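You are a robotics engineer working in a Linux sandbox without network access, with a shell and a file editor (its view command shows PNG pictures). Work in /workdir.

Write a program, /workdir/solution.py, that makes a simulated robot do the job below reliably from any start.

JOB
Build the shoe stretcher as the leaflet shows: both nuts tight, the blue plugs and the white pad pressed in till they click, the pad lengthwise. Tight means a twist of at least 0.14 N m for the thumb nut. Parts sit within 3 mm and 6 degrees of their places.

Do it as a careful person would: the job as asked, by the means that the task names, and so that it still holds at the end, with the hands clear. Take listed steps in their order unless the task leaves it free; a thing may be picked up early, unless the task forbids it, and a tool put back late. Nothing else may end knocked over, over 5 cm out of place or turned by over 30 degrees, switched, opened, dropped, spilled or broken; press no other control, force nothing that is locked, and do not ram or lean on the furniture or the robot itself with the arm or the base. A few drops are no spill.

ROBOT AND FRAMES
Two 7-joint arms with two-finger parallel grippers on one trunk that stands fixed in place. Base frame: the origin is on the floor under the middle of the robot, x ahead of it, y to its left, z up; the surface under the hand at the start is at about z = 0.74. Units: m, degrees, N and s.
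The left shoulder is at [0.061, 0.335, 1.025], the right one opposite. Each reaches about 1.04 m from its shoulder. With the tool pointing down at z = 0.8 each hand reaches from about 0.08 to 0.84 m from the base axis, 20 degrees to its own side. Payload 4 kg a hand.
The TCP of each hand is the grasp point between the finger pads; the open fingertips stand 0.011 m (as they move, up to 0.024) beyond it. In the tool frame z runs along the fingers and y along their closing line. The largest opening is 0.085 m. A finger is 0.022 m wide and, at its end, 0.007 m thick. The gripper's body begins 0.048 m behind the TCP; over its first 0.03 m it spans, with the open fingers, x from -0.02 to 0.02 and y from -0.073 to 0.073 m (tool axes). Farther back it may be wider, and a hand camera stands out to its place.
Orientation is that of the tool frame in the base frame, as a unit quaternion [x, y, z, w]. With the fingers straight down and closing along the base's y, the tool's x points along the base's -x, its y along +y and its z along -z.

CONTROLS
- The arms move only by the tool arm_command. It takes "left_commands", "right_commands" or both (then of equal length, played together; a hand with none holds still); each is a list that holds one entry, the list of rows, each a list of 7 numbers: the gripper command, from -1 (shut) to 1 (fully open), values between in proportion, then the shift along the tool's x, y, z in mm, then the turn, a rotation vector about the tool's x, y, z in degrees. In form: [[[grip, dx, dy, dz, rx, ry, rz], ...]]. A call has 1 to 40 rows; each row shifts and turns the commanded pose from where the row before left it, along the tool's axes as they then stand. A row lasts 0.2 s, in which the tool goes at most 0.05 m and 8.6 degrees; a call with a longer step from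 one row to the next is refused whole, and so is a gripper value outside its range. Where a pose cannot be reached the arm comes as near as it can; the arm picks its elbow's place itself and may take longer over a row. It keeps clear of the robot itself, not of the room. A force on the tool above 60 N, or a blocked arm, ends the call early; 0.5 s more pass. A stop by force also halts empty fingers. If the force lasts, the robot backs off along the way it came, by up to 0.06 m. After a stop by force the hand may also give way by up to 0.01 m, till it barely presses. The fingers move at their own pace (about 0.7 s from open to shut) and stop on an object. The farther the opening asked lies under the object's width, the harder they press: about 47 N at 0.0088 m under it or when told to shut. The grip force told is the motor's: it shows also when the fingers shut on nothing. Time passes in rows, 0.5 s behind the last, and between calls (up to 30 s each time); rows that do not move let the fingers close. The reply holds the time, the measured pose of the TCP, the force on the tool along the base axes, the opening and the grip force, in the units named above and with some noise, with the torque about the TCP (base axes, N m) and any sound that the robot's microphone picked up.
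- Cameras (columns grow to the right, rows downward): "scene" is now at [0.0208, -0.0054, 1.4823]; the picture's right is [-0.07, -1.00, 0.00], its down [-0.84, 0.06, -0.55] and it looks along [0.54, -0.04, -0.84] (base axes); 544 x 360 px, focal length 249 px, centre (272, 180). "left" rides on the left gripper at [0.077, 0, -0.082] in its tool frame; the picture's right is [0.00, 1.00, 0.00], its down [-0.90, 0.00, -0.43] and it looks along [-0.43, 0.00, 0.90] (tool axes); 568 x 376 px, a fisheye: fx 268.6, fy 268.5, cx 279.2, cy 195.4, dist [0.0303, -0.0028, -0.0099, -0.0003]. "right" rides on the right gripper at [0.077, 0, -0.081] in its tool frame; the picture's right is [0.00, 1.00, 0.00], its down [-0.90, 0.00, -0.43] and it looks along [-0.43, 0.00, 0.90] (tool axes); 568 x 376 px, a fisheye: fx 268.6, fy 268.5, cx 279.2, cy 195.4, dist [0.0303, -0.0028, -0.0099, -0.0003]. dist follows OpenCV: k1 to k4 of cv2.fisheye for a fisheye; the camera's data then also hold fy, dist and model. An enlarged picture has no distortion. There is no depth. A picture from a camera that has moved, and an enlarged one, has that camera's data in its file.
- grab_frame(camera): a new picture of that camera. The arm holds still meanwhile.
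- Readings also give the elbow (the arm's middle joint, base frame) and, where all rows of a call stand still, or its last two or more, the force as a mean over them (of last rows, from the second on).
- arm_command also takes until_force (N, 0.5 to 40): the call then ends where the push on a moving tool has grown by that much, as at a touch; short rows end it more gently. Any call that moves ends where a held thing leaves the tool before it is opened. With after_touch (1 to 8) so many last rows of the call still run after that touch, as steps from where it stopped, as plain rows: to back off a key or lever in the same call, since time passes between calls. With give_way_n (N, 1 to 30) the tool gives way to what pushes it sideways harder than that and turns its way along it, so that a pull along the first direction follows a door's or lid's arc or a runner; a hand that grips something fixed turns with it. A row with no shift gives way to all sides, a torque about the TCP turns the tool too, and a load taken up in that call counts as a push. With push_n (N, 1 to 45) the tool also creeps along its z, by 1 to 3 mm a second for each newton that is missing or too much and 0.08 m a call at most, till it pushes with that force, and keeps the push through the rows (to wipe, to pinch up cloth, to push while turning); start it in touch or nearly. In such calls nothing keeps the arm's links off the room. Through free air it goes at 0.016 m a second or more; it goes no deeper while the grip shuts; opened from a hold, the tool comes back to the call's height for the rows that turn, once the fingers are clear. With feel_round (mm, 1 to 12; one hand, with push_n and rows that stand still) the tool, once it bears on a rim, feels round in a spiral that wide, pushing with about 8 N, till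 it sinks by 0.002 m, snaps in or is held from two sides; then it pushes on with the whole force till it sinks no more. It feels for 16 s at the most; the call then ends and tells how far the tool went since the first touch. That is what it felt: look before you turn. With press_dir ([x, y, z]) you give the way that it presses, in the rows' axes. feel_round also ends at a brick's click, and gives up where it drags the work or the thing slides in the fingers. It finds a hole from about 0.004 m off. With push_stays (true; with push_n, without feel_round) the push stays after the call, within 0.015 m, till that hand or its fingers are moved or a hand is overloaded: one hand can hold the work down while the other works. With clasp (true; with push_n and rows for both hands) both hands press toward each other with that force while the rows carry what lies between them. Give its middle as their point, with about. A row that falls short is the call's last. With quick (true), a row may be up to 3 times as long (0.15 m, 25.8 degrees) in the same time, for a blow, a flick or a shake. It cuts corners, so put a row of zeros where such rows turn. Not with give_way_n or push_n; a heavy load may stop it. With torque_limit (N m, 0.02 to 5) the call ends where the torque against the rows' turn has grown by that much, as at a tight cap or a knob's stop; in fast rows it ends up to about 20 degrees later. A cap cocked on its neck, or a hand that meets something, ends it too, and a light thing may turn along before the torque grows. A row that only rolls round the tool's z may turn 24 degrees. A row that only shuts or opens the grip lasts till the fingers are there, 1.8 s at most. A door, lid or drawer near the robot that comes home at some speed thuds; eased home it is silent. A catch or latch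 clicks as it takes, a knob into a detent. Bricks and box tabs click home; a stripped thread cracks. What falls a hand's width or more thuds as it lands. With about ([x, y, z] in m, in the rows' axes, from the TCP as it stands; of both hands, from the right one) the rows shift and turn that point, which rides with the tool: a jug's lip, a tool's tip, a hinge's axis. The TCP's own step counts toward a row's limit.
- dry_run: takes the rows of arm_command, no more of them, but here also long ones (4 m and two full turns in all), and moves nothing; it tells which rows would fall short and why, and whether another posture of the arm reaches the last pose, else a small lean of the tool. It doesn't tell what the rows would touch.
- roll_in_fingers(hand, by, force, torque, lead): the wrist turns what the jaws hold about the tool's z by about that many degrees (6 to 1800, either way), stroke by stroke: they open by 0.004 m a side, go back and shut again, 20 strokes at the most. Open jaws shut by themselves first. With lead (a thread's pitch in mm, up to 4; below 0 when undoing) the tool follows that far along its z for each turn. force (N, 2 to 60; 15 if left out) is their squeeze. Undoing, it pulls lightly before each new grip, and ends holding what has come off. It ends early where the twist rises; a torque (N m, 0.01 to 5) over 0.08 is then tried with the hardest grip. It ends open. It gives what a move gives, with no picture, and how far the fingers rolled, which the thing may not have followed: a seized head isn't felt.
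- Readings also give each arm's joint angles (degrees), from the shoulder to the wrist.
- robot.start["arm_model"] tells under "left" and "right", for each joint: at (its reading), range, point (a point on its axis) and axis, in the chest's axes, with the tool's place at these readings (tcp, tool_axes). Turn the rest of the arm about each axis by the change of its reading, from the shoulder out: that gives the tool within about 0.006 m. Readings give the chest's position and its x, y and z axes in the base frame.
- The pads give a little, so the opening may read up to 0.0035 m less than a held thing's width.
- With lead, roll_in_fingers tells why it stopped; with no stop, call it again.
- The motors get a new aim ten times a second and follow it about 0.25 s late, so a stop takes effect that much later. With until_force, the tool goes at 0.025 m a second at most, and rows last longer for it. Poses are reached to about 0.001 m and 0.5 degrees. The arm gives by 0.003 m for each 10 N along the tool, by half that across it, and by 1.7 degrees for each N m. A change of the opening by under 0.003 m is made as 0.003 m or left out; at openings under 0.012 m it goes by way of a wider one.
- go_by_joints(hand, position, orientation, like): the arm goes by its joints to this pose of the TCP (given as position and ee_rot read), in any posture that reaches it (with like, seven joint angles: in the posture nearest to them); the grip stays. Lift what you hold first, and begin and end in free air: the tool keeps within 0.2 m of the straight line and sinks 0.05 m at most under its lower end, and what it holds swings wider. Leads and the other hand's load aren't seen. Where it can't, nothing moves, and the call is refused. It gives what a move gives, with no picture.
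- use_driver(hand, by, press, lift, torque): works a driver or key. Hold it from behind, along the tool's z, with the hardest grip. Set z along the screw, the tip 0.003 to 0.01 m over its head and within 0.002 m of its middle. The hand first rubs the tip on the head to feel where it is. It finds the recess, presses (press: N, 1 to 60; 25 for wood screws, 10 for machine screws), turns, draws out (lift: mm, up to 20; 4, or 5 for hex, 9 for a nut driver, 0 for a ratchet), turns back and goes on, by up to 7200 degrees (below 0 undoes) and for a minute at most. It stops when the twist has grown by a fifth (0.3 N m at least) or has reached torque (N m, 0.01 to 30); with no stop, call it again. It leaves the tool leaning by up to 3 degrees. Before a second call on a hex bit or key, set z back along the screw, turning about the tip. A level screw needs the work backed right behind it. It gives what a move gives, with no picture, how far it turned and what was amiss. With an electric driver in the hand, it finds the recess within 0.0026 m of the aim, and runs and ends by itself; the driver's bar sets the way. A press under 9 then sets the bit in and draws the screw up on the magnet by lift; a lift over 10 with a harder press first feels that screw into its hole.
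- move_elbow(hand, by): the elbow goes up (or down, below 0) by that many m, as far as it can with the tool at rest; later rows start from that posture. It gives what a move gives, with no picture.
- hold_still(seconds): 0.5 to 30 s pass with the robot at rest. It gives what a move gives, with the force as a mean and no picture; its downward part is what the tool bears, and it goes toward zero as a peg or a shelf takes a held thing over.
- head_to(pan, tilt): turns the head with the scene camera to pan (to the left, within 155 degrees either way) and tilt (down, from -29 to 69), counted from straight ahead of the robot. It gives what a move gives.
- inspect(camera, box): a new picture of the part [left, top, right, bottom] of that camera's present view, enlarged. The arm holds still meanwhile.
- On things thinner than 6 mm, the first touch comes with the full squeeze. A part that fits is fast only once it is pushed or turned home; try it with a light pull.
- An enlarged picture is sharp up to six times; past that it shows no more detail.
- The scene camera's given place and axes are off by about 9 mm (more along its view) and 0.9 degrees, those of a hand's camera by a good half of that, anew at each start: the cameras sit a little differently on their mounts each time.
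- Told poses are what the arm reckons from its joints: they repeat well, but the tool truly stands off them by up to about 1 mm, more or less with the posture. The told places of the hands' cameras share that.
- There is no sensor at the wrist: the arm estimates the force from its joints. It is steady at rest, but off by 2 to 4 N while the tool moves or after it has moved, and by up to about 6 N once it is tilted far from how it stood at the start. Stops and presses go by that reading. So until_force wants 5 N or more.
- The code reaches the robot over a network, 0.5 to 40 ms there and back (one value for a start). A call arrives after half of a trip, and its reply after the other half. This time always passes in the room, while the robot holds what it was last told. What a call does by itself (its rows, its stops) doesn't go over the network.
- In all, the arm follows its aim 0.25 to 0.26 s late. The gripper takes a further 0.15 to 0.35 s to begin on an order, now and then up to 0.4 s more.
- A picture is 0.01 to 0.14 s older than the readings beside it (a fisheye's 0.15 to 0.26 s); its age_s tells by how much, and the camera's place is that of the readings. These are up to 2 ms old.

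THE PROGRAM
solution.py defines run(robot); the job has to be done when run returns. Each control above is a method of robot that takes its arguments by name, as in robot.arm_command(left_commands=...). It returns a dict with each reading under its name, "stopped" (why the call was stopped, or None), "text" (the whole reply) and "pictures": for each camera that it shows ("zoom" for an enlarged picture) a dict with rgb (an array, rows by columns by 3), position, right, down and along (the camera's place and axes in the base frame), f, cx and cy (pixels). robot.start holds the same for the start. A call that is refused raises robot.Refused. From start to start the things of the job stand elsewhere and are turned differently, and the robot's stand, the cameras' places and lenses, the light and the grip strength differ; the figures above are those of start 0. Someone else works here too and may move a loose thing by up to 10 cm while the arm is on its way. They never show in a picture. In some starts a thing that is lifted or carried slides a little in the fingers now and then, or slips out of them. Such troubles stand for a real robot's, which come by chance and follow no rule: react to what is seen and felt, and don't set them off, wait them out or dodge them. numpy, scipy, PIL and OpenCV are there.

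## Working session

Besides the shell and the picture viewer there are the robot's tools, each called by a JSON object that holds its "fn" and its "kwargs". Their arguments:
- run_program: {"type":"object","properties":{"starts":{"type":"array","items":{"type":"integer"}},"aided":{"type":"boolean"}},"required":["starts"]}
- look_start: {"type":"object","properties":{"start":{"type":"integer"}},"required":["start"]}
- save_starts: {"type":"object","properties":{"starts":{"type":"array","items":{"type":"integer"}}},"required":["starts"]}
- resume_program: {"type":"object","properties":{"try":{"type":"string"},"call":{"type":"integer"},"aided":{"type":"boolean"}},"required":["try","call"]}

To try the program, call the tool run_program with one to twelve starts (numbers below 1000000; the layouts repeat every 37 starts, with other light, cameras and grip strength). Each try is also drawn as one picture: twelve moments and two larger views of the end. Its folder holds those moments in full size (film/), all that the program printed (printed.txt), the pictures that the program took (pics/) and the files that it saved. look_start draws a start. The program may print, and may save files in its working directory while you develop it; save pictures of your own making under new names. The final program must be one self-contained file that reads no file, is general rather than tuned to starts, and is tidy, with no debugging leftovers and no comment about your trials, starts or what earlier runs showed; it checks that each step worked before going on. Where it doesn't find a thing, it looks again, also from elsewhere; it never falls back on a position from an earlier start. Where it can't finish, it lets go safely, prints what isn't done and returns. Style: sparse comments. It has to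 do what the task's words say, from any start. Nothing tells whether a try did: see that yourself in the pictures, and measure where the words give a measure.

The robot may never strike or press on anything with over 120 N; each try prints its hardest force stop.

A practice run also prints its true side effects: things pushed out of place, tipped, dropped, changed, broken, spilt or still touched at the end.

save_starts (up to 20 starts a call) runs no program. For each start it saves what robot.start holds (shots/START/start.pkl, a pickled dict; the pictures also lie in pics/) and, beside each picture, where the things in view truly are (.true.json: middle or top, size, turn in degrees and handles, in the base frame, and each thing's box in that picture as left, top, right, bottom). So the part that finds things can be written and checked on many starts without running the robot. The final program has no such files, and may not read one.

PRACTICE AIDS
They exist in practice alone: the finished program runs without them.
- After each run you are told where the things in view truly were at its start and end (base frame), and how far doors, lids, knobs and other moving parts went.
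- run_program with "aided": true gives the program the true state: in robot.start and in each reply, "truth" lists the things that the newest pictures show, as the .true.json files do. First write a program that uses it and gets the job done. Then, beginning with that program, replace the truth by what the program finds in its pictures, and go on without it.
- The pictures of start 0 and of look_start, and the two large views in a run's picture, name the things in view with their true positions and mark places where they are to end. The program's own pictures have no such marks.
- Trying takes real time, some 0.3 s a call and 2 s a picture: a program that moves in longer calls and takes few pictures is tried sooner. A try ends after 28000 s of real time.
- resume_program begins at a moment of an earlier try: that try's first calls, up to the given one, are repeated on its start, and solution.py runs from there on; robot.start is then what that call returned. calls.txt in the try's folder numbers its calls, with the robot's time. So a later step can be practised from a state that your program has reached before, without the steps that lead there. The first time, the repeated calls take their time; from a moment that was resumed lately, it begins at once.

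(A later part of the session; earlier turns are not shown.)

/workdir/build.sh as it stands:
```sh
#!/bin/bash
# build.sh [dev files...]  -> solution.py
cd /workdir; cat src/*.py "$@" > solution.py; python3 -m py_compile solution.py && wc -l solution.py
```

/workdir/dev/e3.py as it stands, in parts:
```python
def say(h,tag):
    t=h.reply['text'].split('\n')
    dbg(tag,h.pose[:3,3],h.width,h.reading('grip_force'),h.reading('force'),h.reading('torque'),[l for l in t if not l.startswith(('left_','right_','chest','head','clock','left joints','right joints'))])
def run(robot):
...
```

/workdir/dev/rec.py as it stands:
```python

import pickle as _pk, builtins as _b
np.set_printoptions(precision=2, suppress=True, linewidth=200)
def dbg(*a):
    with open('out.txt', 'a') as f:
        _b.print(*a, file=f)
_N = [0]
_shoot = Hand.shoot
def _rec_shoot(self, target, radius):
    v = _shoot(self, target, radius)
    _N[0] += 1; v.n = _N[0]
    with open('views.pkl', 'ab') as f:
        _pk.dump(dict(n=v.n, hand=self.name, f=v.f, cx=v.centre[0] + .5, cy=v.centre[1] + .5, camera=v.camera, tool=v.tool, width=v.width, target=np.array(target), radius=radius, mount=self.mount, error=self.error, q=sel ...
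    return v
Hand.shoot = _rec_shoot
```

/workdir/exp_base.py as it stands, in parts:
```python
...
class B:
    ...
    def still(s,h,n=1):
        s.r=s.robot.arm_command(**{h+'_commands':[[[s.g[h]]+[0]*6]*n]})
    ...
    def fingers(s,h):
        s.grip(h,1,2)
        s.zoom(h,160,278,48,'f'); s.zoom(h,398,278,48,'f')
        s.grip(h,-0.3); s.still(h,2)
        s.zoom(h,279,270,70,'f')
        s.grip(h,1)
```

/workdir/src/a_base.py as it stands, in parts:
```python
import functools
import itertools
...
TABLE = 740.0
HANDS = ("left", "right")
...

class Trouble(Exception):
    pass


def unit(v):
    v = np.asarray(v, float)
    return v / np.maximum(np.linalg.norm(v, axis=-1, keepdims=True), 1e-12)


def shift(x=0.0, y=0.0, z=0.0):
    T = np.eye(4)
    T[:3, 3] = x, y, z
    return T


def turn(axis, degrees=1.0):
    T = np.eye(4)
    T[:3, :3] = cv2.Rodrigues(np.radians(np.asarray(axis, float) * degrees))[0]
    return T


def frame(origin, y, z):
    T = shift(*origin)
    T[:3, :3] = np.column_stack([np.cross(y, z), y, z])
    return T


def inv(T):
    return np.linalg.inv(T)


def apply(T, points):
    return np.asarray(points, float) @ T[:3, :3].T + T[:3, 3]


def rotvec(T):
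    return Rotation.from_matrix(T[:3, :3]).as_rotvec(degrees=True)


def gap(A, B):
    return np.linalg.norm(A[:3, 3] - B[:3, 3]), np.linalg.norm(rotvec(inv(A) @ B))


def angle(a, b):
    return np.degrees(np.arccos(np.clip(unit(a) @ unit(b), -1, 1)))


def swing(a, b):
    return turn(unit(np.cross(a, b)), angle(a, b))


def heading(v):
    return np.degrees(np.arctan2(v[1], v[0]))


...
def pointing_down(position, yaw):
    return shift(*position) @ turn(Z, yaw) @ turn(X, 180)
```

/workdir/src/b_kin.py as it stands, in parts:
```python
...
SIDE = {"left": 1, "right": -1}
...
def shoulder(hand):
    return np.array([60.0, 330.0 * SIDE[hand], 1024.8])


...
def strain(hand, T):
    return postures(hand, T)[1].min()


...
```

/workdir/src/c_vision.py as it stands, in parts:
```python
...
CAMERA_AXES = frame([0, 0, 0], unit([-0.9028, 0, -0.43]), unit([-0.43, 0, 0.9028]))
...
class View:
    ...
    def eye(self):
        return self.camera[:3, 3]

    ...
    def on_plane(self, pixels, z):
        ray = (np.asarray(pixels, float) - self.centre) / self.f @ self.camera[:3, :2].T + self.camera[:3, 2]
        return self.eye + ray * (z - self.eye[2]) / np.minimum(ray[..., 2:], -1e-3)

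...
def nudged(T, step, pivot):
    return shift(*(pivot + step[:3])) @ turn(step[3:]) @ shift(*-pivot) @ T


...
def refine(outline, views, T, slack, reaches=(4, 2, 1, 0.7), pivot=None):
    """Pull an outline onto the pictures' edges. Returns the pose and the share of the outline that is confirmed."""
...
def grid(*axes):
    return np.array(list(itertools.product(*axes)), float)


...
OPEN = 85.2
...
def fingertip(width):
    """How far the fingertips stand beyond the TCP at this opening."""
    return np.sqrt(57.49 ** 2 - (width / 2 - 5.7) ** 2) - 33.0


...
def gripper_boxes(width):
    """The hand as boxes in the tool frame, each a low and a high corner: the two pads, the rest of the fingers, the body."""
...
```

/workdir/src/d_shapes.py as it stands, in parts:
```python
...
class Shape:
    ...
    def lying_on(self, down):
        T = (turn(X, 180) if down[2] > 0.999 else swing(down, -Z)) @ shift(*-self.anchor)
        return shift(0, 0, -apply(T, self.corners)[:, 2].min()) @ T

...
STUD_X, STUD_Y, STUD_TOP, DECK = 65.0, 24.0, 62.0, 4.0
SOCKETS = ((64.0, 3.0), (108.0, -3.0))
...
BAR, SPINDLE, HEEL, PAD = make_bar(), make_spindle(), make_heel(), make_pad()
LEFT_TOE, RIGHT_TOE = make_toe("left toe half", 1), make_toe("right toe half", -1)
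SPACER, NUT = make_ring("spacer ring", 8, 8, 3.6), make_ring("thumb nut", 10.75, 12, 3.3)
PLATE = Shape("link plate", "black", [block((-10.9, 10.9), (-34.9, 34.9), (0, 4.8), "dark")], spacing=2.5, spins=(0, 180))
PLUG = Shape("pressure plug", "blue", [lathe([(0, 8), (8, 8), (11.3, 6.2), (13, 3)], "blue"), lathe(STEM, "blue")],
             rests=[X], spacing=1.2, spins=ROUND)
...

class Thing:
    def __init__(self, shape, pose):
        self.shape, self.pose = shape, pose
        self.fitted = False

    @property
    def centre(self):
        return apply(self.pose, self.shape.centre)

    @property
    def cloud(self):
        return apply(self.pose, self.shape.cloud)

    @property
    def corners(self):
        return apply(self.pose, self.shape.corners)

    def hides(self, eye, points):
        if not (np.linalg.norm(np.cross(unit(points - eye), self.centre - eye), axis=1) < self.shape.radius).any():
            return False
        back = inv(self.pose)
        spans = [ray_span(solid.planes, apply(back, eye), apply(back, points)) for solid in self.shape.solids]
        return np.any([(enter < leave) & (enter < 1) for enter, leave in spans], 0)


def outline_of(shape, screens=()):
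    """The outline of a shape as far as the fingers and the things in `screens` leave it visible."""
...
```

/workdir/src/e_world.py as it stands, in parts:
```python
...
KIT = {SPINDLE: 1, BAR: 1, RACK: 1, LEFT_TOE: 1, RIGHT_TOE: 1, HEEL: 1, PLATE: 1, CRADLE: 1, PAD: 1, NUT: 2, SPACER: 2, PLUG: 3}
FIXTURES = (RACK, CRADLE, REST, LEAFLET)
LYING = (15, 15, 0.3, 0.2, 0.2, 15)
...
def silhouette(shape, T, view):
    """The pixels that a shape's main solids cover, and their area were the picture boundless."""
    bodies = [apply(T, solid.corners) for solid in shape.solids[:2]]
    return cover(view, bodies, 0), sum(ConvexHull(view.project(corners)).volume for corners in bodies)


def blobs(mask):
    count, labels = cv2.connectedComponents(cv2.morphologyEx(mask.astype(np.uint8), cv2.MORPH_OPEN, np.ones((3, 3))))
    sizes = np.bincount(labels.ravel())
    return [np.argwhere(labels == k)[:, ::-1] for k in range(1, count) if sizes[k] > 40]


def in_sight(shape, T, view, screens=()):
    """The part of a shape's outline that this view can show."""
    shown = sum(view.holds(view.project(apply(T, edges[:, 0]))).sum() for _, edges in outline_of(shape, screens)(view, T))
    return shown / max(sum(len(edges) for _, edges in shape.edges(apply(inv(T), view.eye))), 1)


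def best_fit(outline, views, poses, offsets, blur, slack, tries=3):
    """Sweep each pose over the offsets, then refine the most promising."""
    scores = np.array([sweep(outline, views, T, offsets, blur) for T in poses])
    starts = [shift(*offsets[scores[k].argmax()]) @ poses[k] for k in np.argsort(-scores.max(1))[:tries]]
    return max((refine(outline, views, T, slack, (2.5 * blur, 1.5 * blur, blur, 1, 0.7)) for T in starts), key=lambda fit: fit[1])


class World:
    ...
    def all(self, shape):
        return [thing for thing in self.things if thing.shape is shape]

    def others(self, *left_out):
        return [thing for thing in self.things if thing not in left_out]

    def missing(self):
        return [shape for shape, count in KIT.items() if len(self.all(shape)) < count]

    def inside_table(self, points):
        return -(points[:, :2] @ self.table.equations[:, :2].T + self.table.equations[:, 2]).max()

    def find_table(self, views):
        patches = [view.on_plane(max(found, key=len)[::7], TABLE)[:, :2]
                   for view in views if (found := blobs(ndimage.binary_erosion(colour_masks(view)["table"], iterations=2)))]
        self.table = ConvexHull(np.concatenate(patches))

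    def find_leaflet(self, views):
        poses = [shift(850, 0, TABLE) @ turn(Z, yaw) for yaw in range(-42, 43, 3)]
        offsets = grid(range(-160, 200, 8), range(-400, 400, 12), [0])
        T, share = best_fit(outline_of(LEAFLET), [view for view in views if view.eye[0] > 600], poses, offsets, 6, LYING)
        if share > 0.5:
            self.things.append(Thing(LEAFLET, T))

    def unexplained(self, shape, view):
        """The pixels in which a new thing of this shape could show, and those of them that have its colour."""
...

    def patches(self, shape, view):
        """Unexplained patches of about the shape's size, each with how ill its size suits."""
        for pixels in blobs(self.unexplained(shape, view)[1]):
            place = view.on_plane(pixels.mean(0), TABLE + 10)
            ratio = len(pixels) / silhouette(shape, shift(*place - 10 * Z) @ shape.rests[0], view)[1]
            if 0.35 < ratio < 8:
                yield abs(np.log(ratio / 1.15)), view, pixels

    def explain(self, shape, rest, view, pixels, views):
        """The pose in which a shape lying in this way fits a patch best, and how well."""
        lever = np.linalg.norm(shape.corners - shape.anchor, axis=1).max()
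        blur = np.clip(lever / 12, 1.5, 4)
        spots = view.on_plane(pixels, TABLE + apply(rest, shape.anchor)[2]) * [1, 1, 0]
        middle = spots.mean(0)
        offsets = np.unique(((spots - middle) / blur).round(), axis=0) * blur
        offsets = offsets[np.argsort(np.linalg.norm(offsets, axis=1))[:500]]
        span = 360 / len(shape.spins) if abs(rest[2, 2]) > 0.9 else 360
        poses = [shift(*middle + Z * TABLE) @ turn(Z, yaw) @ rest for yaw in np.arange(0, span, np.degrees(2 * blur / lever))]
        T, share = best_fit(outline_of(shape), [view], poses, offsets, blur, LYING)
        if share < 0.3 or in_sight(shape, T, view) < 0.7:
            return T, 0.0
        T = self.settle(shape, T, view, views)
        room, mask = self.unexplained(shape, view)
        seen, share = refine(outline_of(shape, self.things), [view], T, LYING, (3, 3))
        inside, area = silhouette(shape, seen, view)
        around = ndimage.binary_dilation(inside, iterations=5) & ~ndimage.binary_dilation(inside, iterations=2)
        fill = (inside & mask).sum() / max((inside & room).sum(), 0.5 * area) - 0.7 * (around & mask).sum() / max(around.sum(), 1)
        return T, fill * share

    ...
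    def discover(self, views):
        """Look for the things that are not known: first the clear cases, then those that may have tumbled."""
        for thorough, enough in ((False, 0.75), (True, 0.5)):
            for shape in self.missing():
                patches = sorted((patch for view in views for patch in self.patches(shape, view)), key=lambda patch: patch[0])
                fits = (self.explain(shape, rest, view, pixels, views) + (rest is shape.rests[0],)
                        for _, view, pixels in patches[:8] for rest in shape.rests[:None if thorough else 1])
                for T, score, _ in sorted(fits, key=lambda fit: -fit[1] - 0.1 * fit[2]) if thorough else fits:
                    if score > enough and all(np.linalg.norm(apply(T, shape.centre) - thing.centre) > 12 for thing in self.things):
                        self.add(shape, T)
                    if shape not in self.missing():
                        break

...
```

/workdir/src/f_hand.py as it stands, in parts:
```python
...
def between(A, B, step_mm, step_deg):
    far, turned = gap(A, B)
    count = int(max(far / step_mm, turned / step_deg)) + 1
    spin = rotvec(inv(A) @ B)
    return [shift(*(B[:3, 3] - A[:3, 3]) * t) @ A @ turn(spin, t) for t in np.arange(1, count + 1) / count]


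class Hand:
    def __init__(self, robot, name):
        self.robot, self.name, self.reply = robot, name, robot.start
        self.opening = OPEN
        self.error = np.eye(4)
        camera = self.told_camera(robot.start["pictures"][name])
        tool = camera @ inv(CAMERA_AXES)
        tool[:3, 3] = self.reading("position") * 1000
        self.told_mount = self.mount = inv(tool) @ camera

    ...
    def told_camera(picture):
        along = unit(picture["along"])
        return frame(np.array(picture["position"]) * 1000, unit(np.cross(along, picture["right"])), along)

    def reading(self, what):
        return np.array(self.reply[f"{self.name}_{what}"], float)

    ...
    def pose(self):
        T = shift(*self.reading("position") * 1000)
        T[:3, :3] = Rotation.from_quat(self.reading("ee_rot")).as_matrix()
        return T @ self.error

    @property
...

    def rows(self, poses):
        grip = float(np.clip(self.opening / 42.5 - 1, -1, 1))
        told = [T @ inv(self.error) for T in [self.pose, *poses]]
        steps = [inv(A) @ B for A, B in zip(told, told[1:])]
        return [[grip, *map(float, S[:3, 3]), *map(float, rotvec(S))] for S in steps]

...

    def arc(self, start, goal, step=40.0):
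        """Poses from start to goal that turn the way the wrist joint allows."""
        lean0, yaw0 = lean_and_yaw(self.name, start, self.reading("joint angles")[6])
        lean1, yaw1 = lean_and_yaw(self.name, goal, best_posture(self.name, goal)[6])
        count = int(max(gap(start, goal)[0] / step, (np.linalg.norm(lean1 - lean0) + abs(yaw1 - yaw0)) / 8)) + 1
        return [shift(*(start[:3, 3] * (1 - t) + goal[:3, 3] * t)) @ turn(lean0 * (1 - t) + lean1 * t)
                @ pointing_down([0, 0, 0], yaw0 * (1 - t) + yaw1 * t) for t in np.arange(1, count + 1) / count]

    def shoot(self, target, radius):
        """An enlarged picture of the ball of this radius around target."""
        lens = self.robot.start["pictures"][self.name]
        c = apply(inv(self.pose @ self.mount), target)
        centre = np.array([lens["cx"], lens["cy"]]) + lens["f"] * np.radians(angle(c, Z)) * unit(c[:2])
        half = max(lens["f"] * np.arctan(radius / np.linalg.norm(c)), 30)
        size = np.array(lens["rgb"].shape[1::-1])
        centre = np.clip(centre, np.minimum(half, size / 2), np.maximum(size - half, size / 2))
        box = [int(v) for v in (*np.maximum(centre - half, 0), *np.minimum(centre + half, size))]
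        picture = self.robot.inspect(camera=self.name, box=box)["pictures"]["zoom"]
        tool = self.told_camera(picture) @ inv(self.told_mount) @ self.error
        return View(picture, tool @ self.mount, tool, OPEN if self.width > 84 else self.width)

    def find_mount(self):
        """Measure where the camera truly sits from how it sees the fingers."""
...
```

```bash
cd /workdir; python3 - <<'E'
p='/workdir/src/e_world.py'; s=open(p).read()
a=s.index("    def patches"); b=s.index("    def explain")
s=s[:a]+'''    def patches(self, shape, views):
        """Unexplained patches of about the shape's size, the likeliest first, each from two views at most."""
        found = []
        for view in views:
            for pixels in blobs(self.unexplained(shape, view)[1]):
                place = view.on_plane(pixels.mean(0), TABLE + 10) - 10 * Z
                ratio = len(pixels) / silhouette(shape, shift(*place) @ shape.rests[0], view)[1]
                if 0.3 < ratio < 8:
                    found.append((abs(np.log(ratio / 1.15)) + angle(view.eye - place, Z) / 100, place, view, pixels))
        kept = []
        for _, place, view, pixels in sorted(found, key=lambda patch: patch[0]):
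            if sum(np.linalg.norm(place - other[0]) < 20 for other in kept) < 2:
                kept.append((place, view, pixels))
        return kept[:10]

'''+s[b:]
s=s.replace('''                patches = sorted((patch for view in views for patch in self.patches(shape, view)), key=lambda patch: patch[0])
''','').replace("in patches[:8] for","in self.patches(shape, views) for")
s=s.replace('''    def inside_table(self, points):
        return -(points[:, :2] @ self.table.equations[:, :2].T + self.table.equations[:, 2]).max()
''','''    def loose(self, shape):
        return [thing for thing in self.all(shape) if thing.seat is None]

    @property
    def work(self):
        """The bar and the parts fitted to it."""
        return [thing for thing in self.things if thing.seat is not None]

    def put_work(self, T):
        for thing in self.work:
            thing.pose = T @ thing.seat

    def inside_table(self, points):
        return -(points[..., :2] @ self.table.equations[:, :2].T + self.table.equations[:, 2]).max(-1)
''')
s=s.replace('''def best_fit(''','''def outline_of_work(parts, screens=()):
    """The joint outline of fitted parts, in the bar's frame."""
    def outline(view, T):
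        posed = [Thing(part.shape, T @ part.seat) for part in parts]
        return [(tone, edges @ part.seat[:3, :3].T + np.outer(X, part.seat[:3, 3])) for part, thing in zip(parts, posed)
                for tone, edges in outline_of(part.shape, [*screens, *(set(posed) - {thing})])(view, thing.pose)]
    return outline


def turned(T, centre, axis, angles):
    return [nudged(T, np.append([0, 0, 0], axis * degrees), centre) for degrees in angles]


def best_fit(''')
open(p,'w').write(s)
p='/workdir/src/d_shapes.py'; s=open(p).read()
s=s.replace("        self.fitted = False\n","        self.seat = None\n").replace('''class Thing:
''','''class Thing:
    """`seat` is its pose in the bar's frame once it is part of the stretcher."""

''')
open(p,'w').write(s)
p='/workdir/src/a_base.py'; s=open(p).read()
s=s.replace('''class Trouble(Exception):
    pass
''','''class Trouble(Exception):
    """A step went wrong; it may be tried again."""
''').replace("import functools","import collections\nimport functools")
open(p,'w').write(s)

p='/workdir/src/f_hand.py'; s=open(p).read()
s=s.replace('''        self.opening = OPEN
        self.error = np.eye(4)
''','''        self.opening = OPEN
        self.load, self.hold, self.held_width = None, None, 0.0
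''').replace("        return T @ self.error\n","        return T\n").replace(" @ inv(self.told_mount) @ self.error"," @ inv(self.told_mount)")
a=s.index("    def rows"); b=s.index("    def arc")
s=s[:a]+'''    def call(self, control, **arguments):
        """Use a control and keep track of the load; returns why the arm stopped, or None."""
        self.reply = getattr(self.robot, control)(**arguments)
        stopped = self.reply["stopped"]
        if self.load:
            self.load.pose = self.pose @ self.hold
            if "left the tool" in (stopped or "") or self.width < max(self.opening + 0.7, 1.5):
                name, self.load = self.load.shape.name, None
                raise Trouble(f"the {name} slipped out of the fingers")
        return stopped

    def follow(self, poses, settle=0, **options):
        """Play the poses as rows, then `settle` rows that stand still."""
        grip = float(np.clip(self.opening / 42.5 - 1, -1, 1))
        steps = [inv(A) @ B for A, B in itertools.pairwise([self.pose, *poses])] + [np.eye(4)] * settle
        rows = [[grip, *S[:3, 3].round(3).tolist(), *rotvec(S).round(3).tolist()] for S in steps]
        for first in range(0, len(rows), 40):
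            if stopped := self.call("arm_command", **{f"{self.name}_commands": [rows[first:first + 40]]}, **options):
                return stopped
        return None

    def move(self, goal, step=30.0, settle=0, **options):
        return self.follow(between(self.pose, goal, step, 8.0), settle, **options)

    def set_opening(self, opening, settle=1):
        self.opening = opening
        self.follow([], settle)

    def grasp(self, thing, hold, width):
        self.set_opening(max(width - 9, 0), 2)
        if abs(self.width - width) > 3.5 or self.width < 1.5:
            raise Trouble(f"the fingers missed the {thing.shape.name}")
        self.load, self.hold, self.held_width = thing, hold, self.width

    def release(self, room):
        self.load = None
        self.set_opening(min(self.width + room, OPEN), 2)

'''+s[b:]
s=s.replace("self.load, self.hold, self.held_width = None, None, 0.0","self.load, self.hold = None, None").replace("self.load, self.hold, self.held_width = thing, hold, self.width","self.load, self.hold = thing, hold")
s=s.replace("def arc(self, start, goal, step=40.0)","def arc(self, start, goal, step=35.0)")
open(p,'w').write(s)
E
cat > src/g_plan.py <<'E'
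# ---------------------------------------------------------------- planning

# A grip, in the part's frame: the point between the pads, the closing line, the width, and how far the tips reach past the point.
Grip = collections.namedtuple("Grip", "point axis width depth")
Grasp = collections.namedtuple("Grasp", "cost hand thing pose hold width ready")
Step = collections.namedtuple("Step", "shape seat entry")

# The grip by which a part is fitted, from above.
FITTING_GRIP = {BAR: Grip((STUD_X, 0, 42), Y, 54, 20), SPINDLE: Grip((-25, 0, 0), Y, 8, 8), HEEL: Grip((2, 0, 27), Y, 55.7, 10),
                LEFT_TOE: Grip((56, 3.5, 19), Y, 39, 3), RIGHT_TOE: Grip((56, -3.5, 19), Y, 39, 3),
                SPACER: Grip((0, 0, 6.5), Y, 16, 5.5), PLATE: Grip((0, 0, 4.3), X, 22, 3.7), NUT: Grip((0, 0, 9), Y, 21.5, 7),
                PLUG: Grip((0, 0, 6), Y, 16, 4.5), PAD: Grip((0, 0, 6), X, 34, 4.5)}

# Plugs and the pad lie so that one hand must take them by these grips and pass them to the other.
PASSING_GRIPS = {PLUG: [Grip((0, 0, -12), Y, 5, 6)], PAD: [Grip((0, 0, 3), Y, 19, 7), Grip((0, 0, 0), X, 34, 7)]}

# These serve only to carry a part to a better place.
SPARE_GRIPS = {SPINDLE: [Grip((x, 0, 0), Y, 8, 6) for x in (-55, 10, 45)], HEEL: [Grip((-2.5, 0, 27), X, 58, 10), Grip((0, 0, 23), Z, 46, 5)],
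               LEFT_TOE: [Grip((56, 3.5, 17), Z, 34, 5)], RIGHT_TOE: [Grip((56, -3.5, 17), Z, 34, 5)],
               SPACER: [Grip((0, 0, 4), Z, 8, 5)], NUT: [Grip((0, 0, 6), Z, 12, 6)], PLATE: [Grip((0, 0, 4.3), Y, 70, 3.7)],
               PLUG: [Grip((0, 0, 4), Y, 16, 6), Grip((0, 0, 2), Z, 22, 6)]}

# The leaflet's steps: where each part sits on the bar, and how far above that it first meets its pins.
TOE_SEATS = {side: shift(STUD_X, STUD_Y * side, DECK) for side in (1, -1)}
STEPS = ([Step(SPINDLE, shift(-16, 0, 15), 14), Step(HEEL, shift(-75, 0, DECK), 24)]
         + [Step(shape, TOE_SEATS[side], STUD_TOP - DECK) for shape, side in ((LEFT_TOE, 1), (RIGHT_TOE, -1))]
         + [Step(SPACER, shift(STUD_X, STUD_Y * side, 38), 24) for side in (1, -1)] + [Step(PLATE, shift(STUD_X, 0, 46), 16)]
         + [Step(NUT, shift(STUD_X, STUD_Y * side, 51), 11) for side in (1, -1)]
         + [Step(shape, TOE_SEATS[side] @ shift(SOCKETS[k][0], SOCKETS[k][1] * side, 34), 9)
            for shape, side, k in ((PLUG, 1, 0), (PLUG, 1, 1), (PLUG, -1, 1), (PAD, -1, 0))])
FOOTPRINT = np.concatenate([grid(range(-190, 50, 30), (-25, 25), [0]), grid(range(50, 211, 32), (-45, 0, 45), [0])])

BOX_MARGINS = np.array([0] * 6 + [3] * 6 + [4, 8, 8, 12, 12])


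def box_gaps(T, width, points):
    """How far the points stay from each box of a hand at pose T."""
    boxes, points = gripper_boxes(width), apply(inv(T), points)
    points = points[(abs(points - [30, 0, -150]) < [125, 130, 230]).all(1)]
    outside = np.maximum(np.maximum(boxes[:, None, 0] - points, points - boxes[:, None, 1]), 0)
    return np.sqrt(np.square(outside).sum(2).min(1, initial=50.0 ** 2))


def hand_cloud(T, width):
    return apply(T, np.concatenate([grid(*(np.linspace(a, b, int((b - a) / (5 if high[2] > -40 else 12)) + 2) for a, b in zip(low, high)))
                                    for low, high in gripper_boxes(width)]))


class Obstacles:
    def __init__(self, world, left_out=(), extra=()):
        self.world = world
        self.points = np.concatenate([np.zeros((1, 3)), *(thing.cloud for thing in world.others(*left_out)), *extra])

    @functools.cached_property
    def tree(self):
        return cKDTree(self.points)

    def clearance(self, T, width):
        corners = apply(T, np.array([grid(*box.T) for box in gripper_boxes(width)]))
        gaps = box_gaps(T, width, self.points)
        gaps[2:] = np.minimum(gaps[2:], 3 * (corners[2:, :, 2].min(1) - TABLE - BOX_MARGINS[2:] / 2))
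        return min((gaps - BOX_MARGINS).min(), corners[..., 1].min() - self.world.table.min_bound[1] + 40)

    def load_clearance(self, shape, T):
        return self.tree.query(apply(T, shape.cloud[::3]), distance_upper_bound=50)[0].min()


def floor_room(world, left_out):
    """A function that tells how far points on the table are from all things and from where the stretcher will stand."""
    points = [thing.cloud for thing in world.others(*left_out)]
    points += [apply(bar.pose, FOOTPRINT) for bar in world.all(BAR) if bar.seat is not None]
    tree = cKDTree(np.unique((np.concatenate(points)[:, :2] / 5).round(), axis=0) * 5)
    return lambda spots: np.minimum(tree.query(spots[..., :2])[0], world.inside_table(spots) - 45)


def tool_on(grip, down, aside=0.0, depth=None):
    """The tool's pose in the part's frame for a grip made along `down`."""
    return frame(grip.point, grip.axis, down) @ shift(aside, 0, (depth or grip.depth) - fingertip(grip.width))


def fitting_hold(shape):
    return inv(tool_on(FITTING_GRIP[shape], -Z))


def reach_down(grip, height, lean):
    """How far aside and how deep a leaning finger can cover a point at this height, or None."""
    sin, cos = abs(np.sin(np.radians(lean))), np.cos(np.radians(lean))
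    for edge in (11, 8, 6, 4):
        depth = min(grip.depth, (height - edge * sin) / cos)
        if depth >= min(0.8 * grip.depth, 0.45 * edge):
            return -np.sign(lean) * (11 - edge), depth
    return None


def grasps(hands, thing):
    """All reachable grasps of a lying thing; `ready` ones need no setting down on the way."""
    shape, floor = thing.shape, max(thing.corners[:, 2].min(), TABLE - 0.5)
    grips = [(grip, True, (1, -1)) for grip in PASSING_GRIPS.get(shape, [])] + [(grip, False, (1, -1)) for grip in SPARE_GRIPS.get(shape, [])]
    if shape not in PASSING_GRIPS or thing.pose[2, 2] > 0.9:
        grips += [(FITTING_GRIP[shape], thing.pose[2, 2] > 0.9, [1]), (FITTING_GRIP[shape], False, [-1] * (len(shape.spins) == 1))]
    for (grip, ready, signs), spin in itertools.product(grips, shape.spins):
        pose = thing.pose @ turn(Z, spin)
        up = pose[2, :3]
        if abs(up @ grip.axis) > 0.25 or (spin and grip.axis[2]):
            continue
        for sign, lean, tilt in itertools.product(signs, (0, 10, -10, 20, -20, 30, -30, 40, -40, 48, -48), (0, 5, -5, 10, -10, 15, -15)):
            slope = abs(np.sin(np.radians(tilt))) + abs(up @ grip.axis)
            place = reach_down(grip, apply(pose, grip.point)[2] - floor - 0.5 - slope * (grip.width + 12), lean)
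            if place:
                down = apply(turn(grip.axis * sign, -lean), unit(grip.axis * (up @ grip.axis) - up))
                tool = tool_on(grip._replace(axis=grip.axis * sign), down, *place)
                T = pose @ turned(tool, np.array(grip.point), tool[:3, 0], [tilt])[0]
                for hand in hands:
                    cost = max(strain(hand.name, T), strain(hand.name, shift(0, 0, 110) @ T)) + abs(lean) / 8 + abs(tilt) / 1.5
                    if cost < np.inf:
                        yield Grasp(cost, hand, thing, T, inv(turn(Z, spin) @ tool), grip.width, ready and lean == 0)


def approach_room(obstacles, grasp):
    """The best spare opening for a grasp, and what the tightness of the place costs."""
    for room, tightness in ((14, 0), (9, 2), (5, 6)):
        opening = min(grasp.width + room, OPEN)
        if min(obstacles.clearance(grasp.pose @ shift(0, 0, -back), opening) - back / 15 for back in (0, 25, 50)) > room / 4:
            return room, tightness
    return 0, np.inf


def cheapest(options, extra_cost, limit=400):
    """The option with the least first item plus extra cost, which is only worked out where it can matter."""
    best, lowest = None, np.inf
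    for option in sorted(options, key=lambda option: option[0])[:limit]:
        if option[0] >= lowest:
            break
        cost = option[0] + extra_cost(option)
        if cost < lowest:
            best, lowest = option, cost
    return best


def stretch(hand, points):
    """A rough cost for working with the tool pointing down over these points."""
    span = np.linalg.norm((points - shoulder(hand))[..., :2], axis=-1)
    return np.where((span < 695) & (span > 290), (np.maximum(span - 600, 0) / 60) ** 2, np.inf)


def flat_poses(xs, ys, yaws):
    spins = np.array([turn(Z, yaw) for yaw in yaws])
    return (np.array([shift(*spot) for spot in grid(xs, ys, [TABLE])])[:, None] @ spins).reshape(-1, 4, 4)


def apply_all(poses, points):
    return np.einsum("nij,kj->nki", poses[:, :3, :3], points) + poses[:, None, :3, 3]


def building_sites(world, bar):
    """Poses for the bar with room for the whole stretcher in reach of both hands, the best first."""
    poses = np.concatenate([[bar.pose], flat_poses(range(330, 660, 15), range(-250, 251, 25), range(0, 360, 10))])
    room = floor_room(world, [bar])(apply_all(poses, FOOTPRINT)).min(1)
    cost = np.where(room > 8, (np.maximum(60 - room, 0) / 12) ** 2, np.inf)
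    cost += np.linalg.norm(poses[:, :3, 3] - bar.centre, axis=1) / 300 - poses[:, :3, 0] @ bar.pose[:3, 0]
    cost[0] -= 4
    for step in STEPS:
        spots = apply_all(poses, [apply(step.seat, FITTING_GRIP[step.shape].point)])[:, 0]
        side = sum(thing.centre[1] for thing in world.all(step.shape)) * (-1 if step.shape in PASSING_GRIPS else 1)
        cost += np.minimum(*(stretch(hand, spots) + 4 * (side * SIDE[hand] < 0) for hand in HANDS))
    return [poses[k] for k in np.argsort(cost)[:12] if cost[k] < np.inf]


def resting_places(world, thing, hands):
    """Free places for a part where one of these hands can take it from above, the best first."""
    lying = thing.shape.lying_on(-thing.pose[2, :3])
    rests = [min(thing.shape.rests[-1 if thing.shape is SPINDLE else 0:], key=lambda rest: angle(rest[2, :3], lying[2, :3]))]
    if thing.shape not in PASSING_GRIPS and lying[2, 2] < 0.9:
        rests = [rest for rest in thing.shape.rests if 0.5 < rest[2, 2] - lying[2, 2] < 1.5]
    poses = np.concatenate([flat_poses(range(360, 700, 30), range(-510, 511, 30), range(0, 360, 30)) @ rest for rest in rests])
    box = grid(*zip(thing.shape.corners.min(0), thing.shape.centre, thing.shape.corners.max(0)))
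    room = floor_room(world, [thing])(apply_all(poses, box[::2])).min(1)
    centres = apply_all(poses, [thing.shape.centre])[:, 0]
    cost = np.where(room > 20, (np.maximum(65 - room, 0) / 15) ** 2, np.inf) + np.linalg.norm(centres - thing.centre, axis=1) / 150
    cost += np.min([stretch(hand.name, centres) for hand in hands], 0) - np.einsum("nij,ij->n", poses[:, :3, :3], thing.pose[:3, :3]) / 10
    return [poses[k] for k in np.argsort(cost)[:60] if cost[k] < np.inf]


def route(hand, goal, obstacles):
    """Poses that take the hand and its load to goal, no higher than needed."""
    start, options = hand.pose, []
    width = max(hand.width, hand.opening)

    def clearance(T):
        return min(obstacles.clearance(T, width), obstacles.load_clearance(hand.load.shape, T @ hand.hold) if hand.load else np.inf)

    for pull, height in itertools.product((0, 90, 200), (65, 95, 125, 165, 230, 340)):
        ends = [shift(*unit((shoulder(hand.name) - T[:3, 3]) * [1, 0.3, 0]) * pull * (T[0, 3] > 600)) @ T for T in (start, goal)]
        A, B = (shift(0, 0, max(TABLE + height - T[2, 3], 0)) @ T for T in ends)
        if strain(hand.name, B) == np.inf:
            continue
        up, over, down = between(start, A, 30, 8), hand.arc(A, B), between(B, goal, 30, 8)
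        if max(strain(hand.name, T) for T in over[:-1] or over) == np.inf:
            continue
        worst = min(clearance(T) + max(0, 16 - min(gap(T, start)[0], gap(T, goal)[0]) / 3) for T in over)
        worst = min([worst] + [clearance(T) + 14 for T in up + down])
        options.append((worst, up + [A] * (len(up) > 1) + over + [B] * (len(down) > 1) + down))
        if worst > 16:
            break
    worst, poses = max(options, key=lambda option: option[0], default=(0, None))
    if worst < 5:
        raise Trouble(f"the {hand.name} hand has no free way")
    return poses


E
cat > src/h_job.py <<'E'
# ---------------------------------------------------------------- the job

def camera_over(hand, target, distance, yaw, slant=0.0):
    """The tool pose that puts the camera this far from target, looking down or slanted outward."""
    return pointing_down(target, yaw) @ turn(Y, 25.5 + slant) @ CAMERA_AXES @ shift(0, 0, -distance) @ inv(hand.mount)


class Builder:
    def __init__(self, robot):
        self.world = World()
        self.hands = [Hand(robot, name) for name in HANDS]
        self.unseen = set()

    @property
    def bar(self):
        return self.world.all(BAR)[0]

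    def other(self, hand):
        return self.hands[hand is self.hands[0]]

    # ---- moving

    def travel(self, hand, goal, alone=True):
        other = self.other(hand)
        if alone:
            self.park(other)
        obstacles = Obstacles(self.world, [hand.load], [hand_cloud(other.pose, other.width)])
        for _ in range(2):
            if hand.follow(route(hand, goal, obstacles), 3):
                raise Trouble(f"the {hand.name} arm was stopped on its way")
            if np.less(gap(hand.pose, goal), (6, 3)).all():
                return
        raise Trouble(f"the {hand.name} arm fell short")

    def park(self, hand):
        home = camera_over(hand, [450, 500 * SIDE[hand.name], TABLE], 420, 0)
        if gap(hand.pose, home)[0] > 70:
            self.travel(hand, home, alone=False)

    # ---- looking

    def survey(self):
        views = []
        for hand in self.hands:
            home = camera_over(hand, [450, 450 * SIDE[hand.name], TABLE], 450, 0)
            raised = shift(0, 0, max(home[2, 3] - hand.pose[2, 3], 0)) @ hand.pose
            hand.follow(between(hand.pose, raised, 40, 8) + hand.arc(raised, home))
        for hand in self.hands:
            calibrated = False
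            for x, y in ((730, 450), (730, 150), (450, 150), (450, 450)):
                target = [x, y * SIDE[hand.name], TABLE]
                hand.follow(hand.arc(hand.pose, camera_over(hand, target, 450, 0), 45), 3)
                calibrated = calibrated or hand.find_mount()
                views.append(hand.shoot(target, 292))
            for view in views[-4:]:
                view.camera = view.tool @ hand.mount
        self.world.find_table(views)
        self.world.find_leaflet(views)
        self.world.discover(views)

    def look_around(self, target, distance=400, radius=240, yaws=(0, 30, -30)):
        """A wide picture of a place, by which the world is brought up to date."""
        obstacles = Obstacles(self.world)
        options = [(strain(hand.name, T) + abs(slant) / 5 + gap(hand.pose, T)[0] / 100, hand, T)
                   for hand, yaw, slant in itertools.product(self.hands, yaws, (-15, 0, 15, 30, 45)) if not hand.load
                   for T in [camera_over(hand, target, distance, yaw, slant)]]
        best = cheapest(options, lambda option: 0 if obstacles.clearance(option[2], OPEN) > 20 else np.inf)
        if not best:
            raise Trouble("no hand can look there")
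        _, hand, T = best
        hand.opening = OPEN
        self.travel(hand, T)
        view = hand.shoot(target, radius)
        self.world.update([view])
        return view

    def look_at(self, hand, thing):
        """Measure a lying thing from close by."""
        view = hand.shoot(thing.centre if thing.shape.radius < 100 else apply(hand.pose, [30, 0, 70]), min(thing.shape.radius + 16, 130))
        if not self.world.confirm(thing, [view]):
            raise Trouble(f"the {thing.shape.name} is not where it was")

    def measure_hold(self, hand):
        """Measure how the load sits in the fingers."""
        shape = hand.load.shape
        centre = apply(hand.hold, shape.centre)
        target, radius = (centre, shape.radius + 9) if shape.radius < 50 else ([45, 0, centre[2]], 70)
        view = hand.shoot(apply(hand.pose, target), radius)
        view.camera, view.tool = hand.mount, np.eye(4)
        outline, pivot = outline_of(shape), np.array([0, 0, fingertip(hand.width) - 5])
        kept = refine(outline, [view], hand.hold, (1.5, 0.5, 0.15, 1, 0.5, 1), (2, 1, 0.7, 0.5), pivot)
        slid = best_fit(outline, [view], turned(hand.hold, pivot, Y, range(-24, 25, 4)), grid(range(-9, 10), [0], range(-6, 10)),
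                        0.7, (3, 0.5, 3, 2, 6, 2), pivot=pivot)
        dbg('hold',shape.name,view.n,'kept',delta(hand.hold,kept[0],pivot),round(kept[1],2),'slid',delta(hand.hold,slid[0],pivot),round(slid[1],2))
        hold, share = slid if slid[1] > kept[1] + 0.12 else kept
        if share > 0.4:
            hand.hold = hold
            hand.load.pose = hand.pose @ hold

    def measure_work(self, hand, target, radius):
        view = hand.shoot(target, radius)
        outline = outline_of_work(self.world.work, self.world.others(*self.world.work))
        T, share = best_fit(outline, [view], turned(self.bar.pose, target, Z, (-3, -1.5, 0, 1.5, 3)), grid(range(-6, 7), range(-6, 7), [0]),
                            1, (3, 3, 0.4, 0.15, 0.15, 2), 1, target)
        dbg('work',view.n,delta(self.bar.pose,T,target),round(share,2))
        if share < 0.4:
            raise Trouble("the bar is not where it was")
        self.world.put_work(T)

    # ---- taking and putting down

    def pick(self, grasp):
        hand, thing = grasp.hand, grasp.thing
        hand.opening = min(grasp.width + 30, OPEN)
        self.travel(hand, grasp.pose @ shift(0, 0, -65 if thing.shape is BAR else -50))
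        before = thing.pose
        self.look_at(hand, thing)
        grasp = grasp._replace(pose=thing.pose @ inv(before) @ grasp.pose)
        room, tightness = approach_room(Obstacles(self.world, [thing]), grasp)
        if tightness == np.inf:
            raise Trouble(f"the {thing.shape.name} is hemmed in")
        hand.opening = min(grasp.width + room, OPEN)
        hand.move(grasp.pose @ shift(0, 0, -48), settle=2)
        hand.move(grasp.pose, 5, 2, until_force=9)
        dbg('pick',hand.name,thing.shape.name,thing.centre,'lean',angle(grasp.pose[:3,2],-Z).round(),grasp.ready,room,delta(grasp.pose,hand.pose),hand.reply['stopped'])
        if gap(hand.pose, grasp.pose)[0] > 2.5:
            raise Trouble(f"the fingers met something over the {thing.shape.name}")
        hand.grasp(thing, inv(hand.pose) @ grasp.pose @ grasp.hold, grasp.width)
        hand.move(shift(0, 0, 25) @ hand.pose, 10)

    def put_down(self, hand, places):
        thing, obstacles = hand.load, Obstacles(self.world, [hand.load])
        place = self.first_place(hand, hand.hold, hand.width, places, obstacles)
        if place is None:
            raise Trouble(f"there is no place for the {thing.shape.name}")
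        self.travel(hand, shift(0, 0, 20) @ place @ inv(hand.hold))
        self.measure_hold(hand)
        hand.move(shift(0, 0, -0.5) @ place @ inv(hand.hold), 3, 1, until_force=9)
        hand.release(14)
        hand.move(hand.pose @ shift(0, 0, -55), 20)

    @staticmethod
    def first_place(hand, hold, width, places, obstacles):
        for place in places:
            T = place @ inv(hold)
            if T[2, 2] < -0.55 and max(strain(hand.name, T), strain(hand.name, shift(0, 0, 110) @ T)) < 8:
                if obstacles.clearance(T, min(width + 14, OPEN)) > 4:
                    return place
        return None

    def plan_grasp(self, things, usable, places):
        """The best grasp of one of these things that is usable as it is, or else lets the thing be put down in a better place."""
        obstacles = {thing: Obstacles(self.world, [thing]) for thing in things}
        places = functools.cache(places)
        options = [grasp if grasp.ready and usable(grasp) else grasp._replace(cost=grasp.cost + 12, ready=False)
                   for thing in things for grasp in grasps(self.hands, thing)]

        def extra_cost(grasp):
            cost = approach_room(obstacles[grasp.thing], grasp)[1]
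            if cost < np.inf and not grasp.ready:
                if self.first_place(grasp.hand, grasp.hold, grasp.width, places(grasp.thing), obstacles[grasp.thing]) is None:
                    return np.inf
            return cost

        grasp = cheapest(options, extra_cost)
        if not grasp:
            raise Trouble(f"no grasp reaches the {things[0].shape.name}")
        return grasp

    def seat_poses(self, hand, step, hold):
        """The ways a hand can bring a part so held onto its seat, as (cost, seat)."""
        for spin in step.shape.spins:
            seat = step.seat @ turn(Z, spin)
            T = self.bar.pose @ seat @ inv(hold)
            cost = max(strain(hand.name, T), strain(hand.name, shift(0, 0, step.entry + 35) @ T))
            if cost < np.inf:
                yield cost + 2 * (T[:3, 0] @ self.bar.pose[:3, 0]), seat

    def fetch(self, step):
        """Get a part for this step into a hand that can fit it."""
        shape = step.shape
        fitters = [hand for hand in self.hands if any(self.seat_poses(hand, step, fitting_hold(shape)))]
        takers = [self.other(hand) for hand in fitters] if shape in PASSING_GRIPS else fitters
        for _ in range(4):
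            grasp = self.plan_grasp(self.world.loose(shape), lambda grasp: grasp.hand in takers,
                                    lambda thing: resting_places(self.world, thing, takers))
            places = [] if grasp.ready else resting_places(self.world, grasp.thing, takers)
            self.pick(grasp)
            if grasp.ready:
                return self.pass_over(grasp.hand) if shape in PASSING_GRIPS else grasp.hand
            self.put_down(grasp.hand, places)
        raise Trouble(f"the {shape.name} cannot be taken the right way")

    def place_bar(self):
        bar = self.bar
        sites = building_sites(self.world, bar)
        if not sites:
            raise Trouble("there is no room to build")
        dbg('site',sites[0][:2,3],heading(sites[0][:3,0]))
        if gap(sites[0], bar.pose) > (0.1, 0.1):
            grasp = self.plan_grasp([bar], lambda grasp: False, lambda thing: sites)
            self.pick(grasp)
            self.put_down(grasp.hand, sites)
            grasp.hand.set_opening(OPEN, 3)
            self.look_at(grasp.hand, bar)
        bar.seat = np.eye(4)

    # ---- fitting

    def fit(self, step):
        hand = self.fetch(step)
        thing = hand.load
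        _, seat = min(self.seat_poses(hand, step, hand.hold), key=lambda option: option[0])

        def over(height):
            return self.bar.pose @ shift(0, 0, height) @ seat @ inv(hand.hold)

        self.travel(hand, over(step.entry + 14))
        self.measure_hold(hand)
        self.measure_work(hand, apply(hand.pose, [25, 0, hand.pose[2, 3] - TABLE - 20]), 85)
        hand.move(over(step.entry + 3), 5, 2)
        hand.move(over(-1), 2, 1, until_force=8)
        dbg('fit',step.shape.name,delta(over(0),hand.pose),hand.reading('force'),hand.reply['stopped'] and 'stop',sounds(hand))
        if step.shape is NUT or step.shape in PASSING_GRIPS:
            return hand
        hand.release(6)
        thing.seat = step.seat
        self.world.put_work(self.bar.pose)
        hand.move(shift(0, 0, 50) @ hand.pose, 15)


E
python3 - <<'E'
p='/workdir/src/e_world.py'; s=open(p).read()
s=s.replace("def best_fit(outline, views, poses, offsets, blur, slack, tries=3):","def best_fit(outline, views, poses, offsets, blur, slack, tries=3, pivot=None):")
s=s.replace("    return max((refine(outline, views, T, slack, (2.5 * blur, 1.5 * blur, blur, 1, 0.7)) for T in starts), key=lambda fit: fit[1])",
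"    reaches = 2.5 * blur, 1.5 * blur, blur, 0.7, 0.5\n    return max((refine(outline, views, T, slack, reaches, pivot) for T in starts), key=lambda fit: fit[1])")
s=s.rstrip()+'''

    def confirm(self, thing, views):
        """Measure a loose thing near where it is thought to lie; forget it if it is not there."""
        lying = min(thing.shape.rests, key=lambda rest: angle(rest[2, :3], thing.pose[2, :3]) + abs(TABLE + rest[2, 3] - thing.pose[2, 3]))
        T, centre = thing.pose, thing.centre
        if angle(lying[2, :3], T[2, :3]) < 12 and abs(TABLE + apply(lying, thing.shape.centre)[2] - centre[2]) < 2.5:
            T = nudged(T, np.append([0, 0, 0], rotvec(swing(T[:3, :3] @ lying[2, :3], Z))), centre)
            T[2, 3] = TABLE + lying[2, 3]
        yaws = np.arange(-3, 4) * min(100 / thing.shape.radius, 10) if thing.shape not in (SPACER, NUT) else [0]
        T, share = best_fit(outline_of(thing.shape, self.others(thing)), views, turned(T, centre, Z, yaws),
                            grid(range(-7, 8), range(-7, 8), [0]) * 1.5, 1.2, LYING, 2, centre)
        dbg('confirm',thing.shape.name,views[0].n,delta(thing.pose,T,centre),round(share,2))
        if share > 0.55:
            thing.pose = T
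        else:
            self.things.remove(thing)
        return share > 0.55

    def update(self, views):
        for thing in self.others(*self.work):
            seen = [view for view in views if in_sight(thing.shape, thing.pose, view, self.others(thing)) > 0.7]
            if seen and thing.shape not in FIXTURES:
                self.confirm(thing, seen)
        self.discover(views)


'''
open(p,'w').write(s)
E
cat >> dev/rec.py <<'E'
def delta(A,B,p=None):
    p=A[:3,3] if p is None else p
    D=B@inv(A); return np.concatenate([apply(D,p)-p,rotvec(D)]).round(1).tolist()
def sounds(h):
    return [l for l in h.reply['text'].split('\n') if not l.startswith(('left_','right_','chest','head','clock','left joints','right joints','stopped in'))]
import time as _time
_T0=_time.time(); _CALLS=[0]
class Counted:
    def __init__(s,r): s.r=r
    def __getattr__(s,n):
        a=getattr(s.r,n)
        if n in ('start','Refused'): return a
        def f(**k):
            _CALLS[0]+=1; return a(**k)
        return f
SHAPES={s.name:s for s in (*KIT,*FIXTURES)}
def checkpoint(b,tag):
    th=b.world.things
    st=dict(calls=_CALLS[0],things=[(t.shape.name,t.pose,t.seat) for t in th],table=b.world.table.points[b.world.table.vertices],
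            hands=[dict(opening=h.opening,hold=h.hold,mount=h.mount,told_mount=h.told_mount,lens=h.lens,load=th.index(h.load) if h.load else None) for h in b.hands])
    _pk.dump(st,open(f'ck_{tag}.pkl','wb')); dbg('== checkpoint',tag,'call',_CALLS[0],f'{_time.time()-_T0:.0f}s')
def restore(robot,blob):
    import base64
    st=_pk.loads(base64.b64decode(blob)); _CALLS[0]=st['calls']
    init=Hand.__init__
    def lite(h,robot,name): h.robot,h.name,h.reply=robot,name,robot.start
    Hand.__init__=lite; b=Builder(robot); Hand.__init__=init
    for n,p,s in st['things']:
        t=Thing(SHAPES[n],p); t.seat=s; b.world.things.append(t)
    b.world.table=ConvexHull(st['table'])
    for h,d in zip(b.hands,st['hands']):
        h.__dict__.update(d); h.load=None if d['load'] is None else b.world.things[d['load']]
    return b
E
python3 - <<'E'
p='/workdir/src/f_hand.py'; s=open(p).read()
s=s.replace('''        camera = self.told_camera(robot.start["pictures"][name])
''','''        picture = robot.start["pictures"][name]
        self.lens = picture["f"], np.array([picture["cx"], picture["cy"]]), np.array(np.shape(picture["rgb"])[1::-1])
        camera = self.told_camera(picture)
''').replace('''        lens = self.robot.start["pictures"][self.name]
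''','''        f, middle, size = self.lens
''').replace('np.array([lens["cx"], lens["cy"]]) + lens["f"] *','middle + f *').replace('max(lens["f"] *','max(f *').replace('''        size = np.array(lens["rgb"].shape[1::-1])
''','')
open(p,'w').write(s)
E
cat > dev/e4.py <<'E'
def run(robot):
    b=Builder(Counted(robot)); b.survey(); dbg([s.name for s in b.world.missing()]); checkpoint(b,'survey')
    b.place_bar()
    for k,step in enumerate(STEPS[:8]):
        checkpoint(b,k); b.fit(step)
    checkpoint(b,'nut')
E
./build.sh dev/rec.py dev/e4.py
```

```text
1354 solution.py
```

{"fn": "run_program", "kwargs": {"starts": [0], "aided": true}}

```text
start 0: the program crashed; ended at 16 s after 5 calls; force stops 0; side effects: none; picture: runs/012_start0/film.png
truly, at the start (base frame, m): stretcher bar middle [0.427, 0.01, 0.771], turned -33.0 degrees; stretcher spindle middle [0.616, 0.0, 0.76], turned -90.0 degrees; left toe half middle [0.661, -0.275, 0.757], turned -86.0 degrees; right toe half middle [0.499, -0.352, 0.757], turned -93.0 degrees; heel block middle [0.822, 0.349, 0.763], turned 174.0 degrees; link plate middle [0.769, 0.158, 0.742], turned 4.0 degrees; spacer ring middle [0.72, 0.289, 0.744], turned -63.0 degrees; spacer ring middle [0.406, 0.332, 0.744], turned -111.0 degrees; thumb nut middle [0.402, 0.406, 0.746], turned 115.0 degrees; thumb nut middle [0.56, 0.142, 0.746], turned 176.0 degrees; pressure plug middle [0.777, -0.454, 0.748], turned -48.0 degrees; pressure plug middle [0.572, -0.223, 0.748], turned -42.0 degrees; pressure plug middle [0.565, -0.364, 0.748], turned -120.0 degrees; instep pad middle [0.761, -0.145, 0.752], turned -87.0 degrees
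truly, at the end (base frame, m): stretcher bar middle [0.427, 0.01, 0.771], turned -33.0 degrees; stretcher spindle middle [0.616, 0.0, 0.76], turned -90.0 degrees; left toe half middle [0.661, -0.275, 0.757], turned -86.0 degrees; right toe half middle [0.499, -0.352, 0.757], turned -93.0 degrees; heel block middle [0.822, 0.349, 0.763], turned 174.0 degrees; link plate middle [0.769, 0.158, 0.742], turned 4.0 degrees; spacer ring middle [0.72, 0.289, 0.744], turned -63.0 degrees; spacer ring middle [0.406, 0.332, 0.744], turned -111.0 degrees; thumb nut middle [0.402, 0.406, 0.746], turned 115.0 degrees; thumb nut middle [0.56, 0.142, 0.746], turned 176.0 degrees; pressure plug middle [0.777, -0.454, 0.748], turned -48.0 degrees; pressure plug middle [0.572, -0.223, 0.748], turned -42.0 degrees; pressure plug middle [0.565, -0.364, 0.748], turned -120.0 degrees; instep pad middle [0.761, -0.145, 0.752], turned -87.0 degrees
Traceback (most recent call last):
  File "solution.py", line 1350, in run
    b=Builder(Counted(robot)); b.survey(); dbg([s.name for s in b.world.missing()]); checkpoint(b,'survey')
                               ~~~~~~~~^^
  File "solution.py", line 1122, in survey
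    calibrated = calibrated or hand.find_mount()
                               ~~~~~~~~~~~~~~~^^
  File "solution.py", line 845, in find_mount
    views = [self.shoot(apply(self.pose, [0, y, -6]), 27) for y in (-46, 46)]
             ~~~~~~~~~~^^^^^^^^^^^^^^^^^^^^^^^^^^^^^^^^^^
  File "solution.py", line 1313, in _rec_shoot
    _pk.dump(dict(n=v.n, hand=self.name, f=v.f, cx=v.centre[0] + .5, cy=v.centre[1] + .5, camera=v.camera, tool=v.tool, width=v.width, target=np.array(target), radius=radius, mount=self.mount, error=self.error, q=self.reading('joint angles')), f)
                                                                                                                                                                                                       ^^^^^^^^^^
AttributeError: 'Hand' object has no attribute 'error'
```

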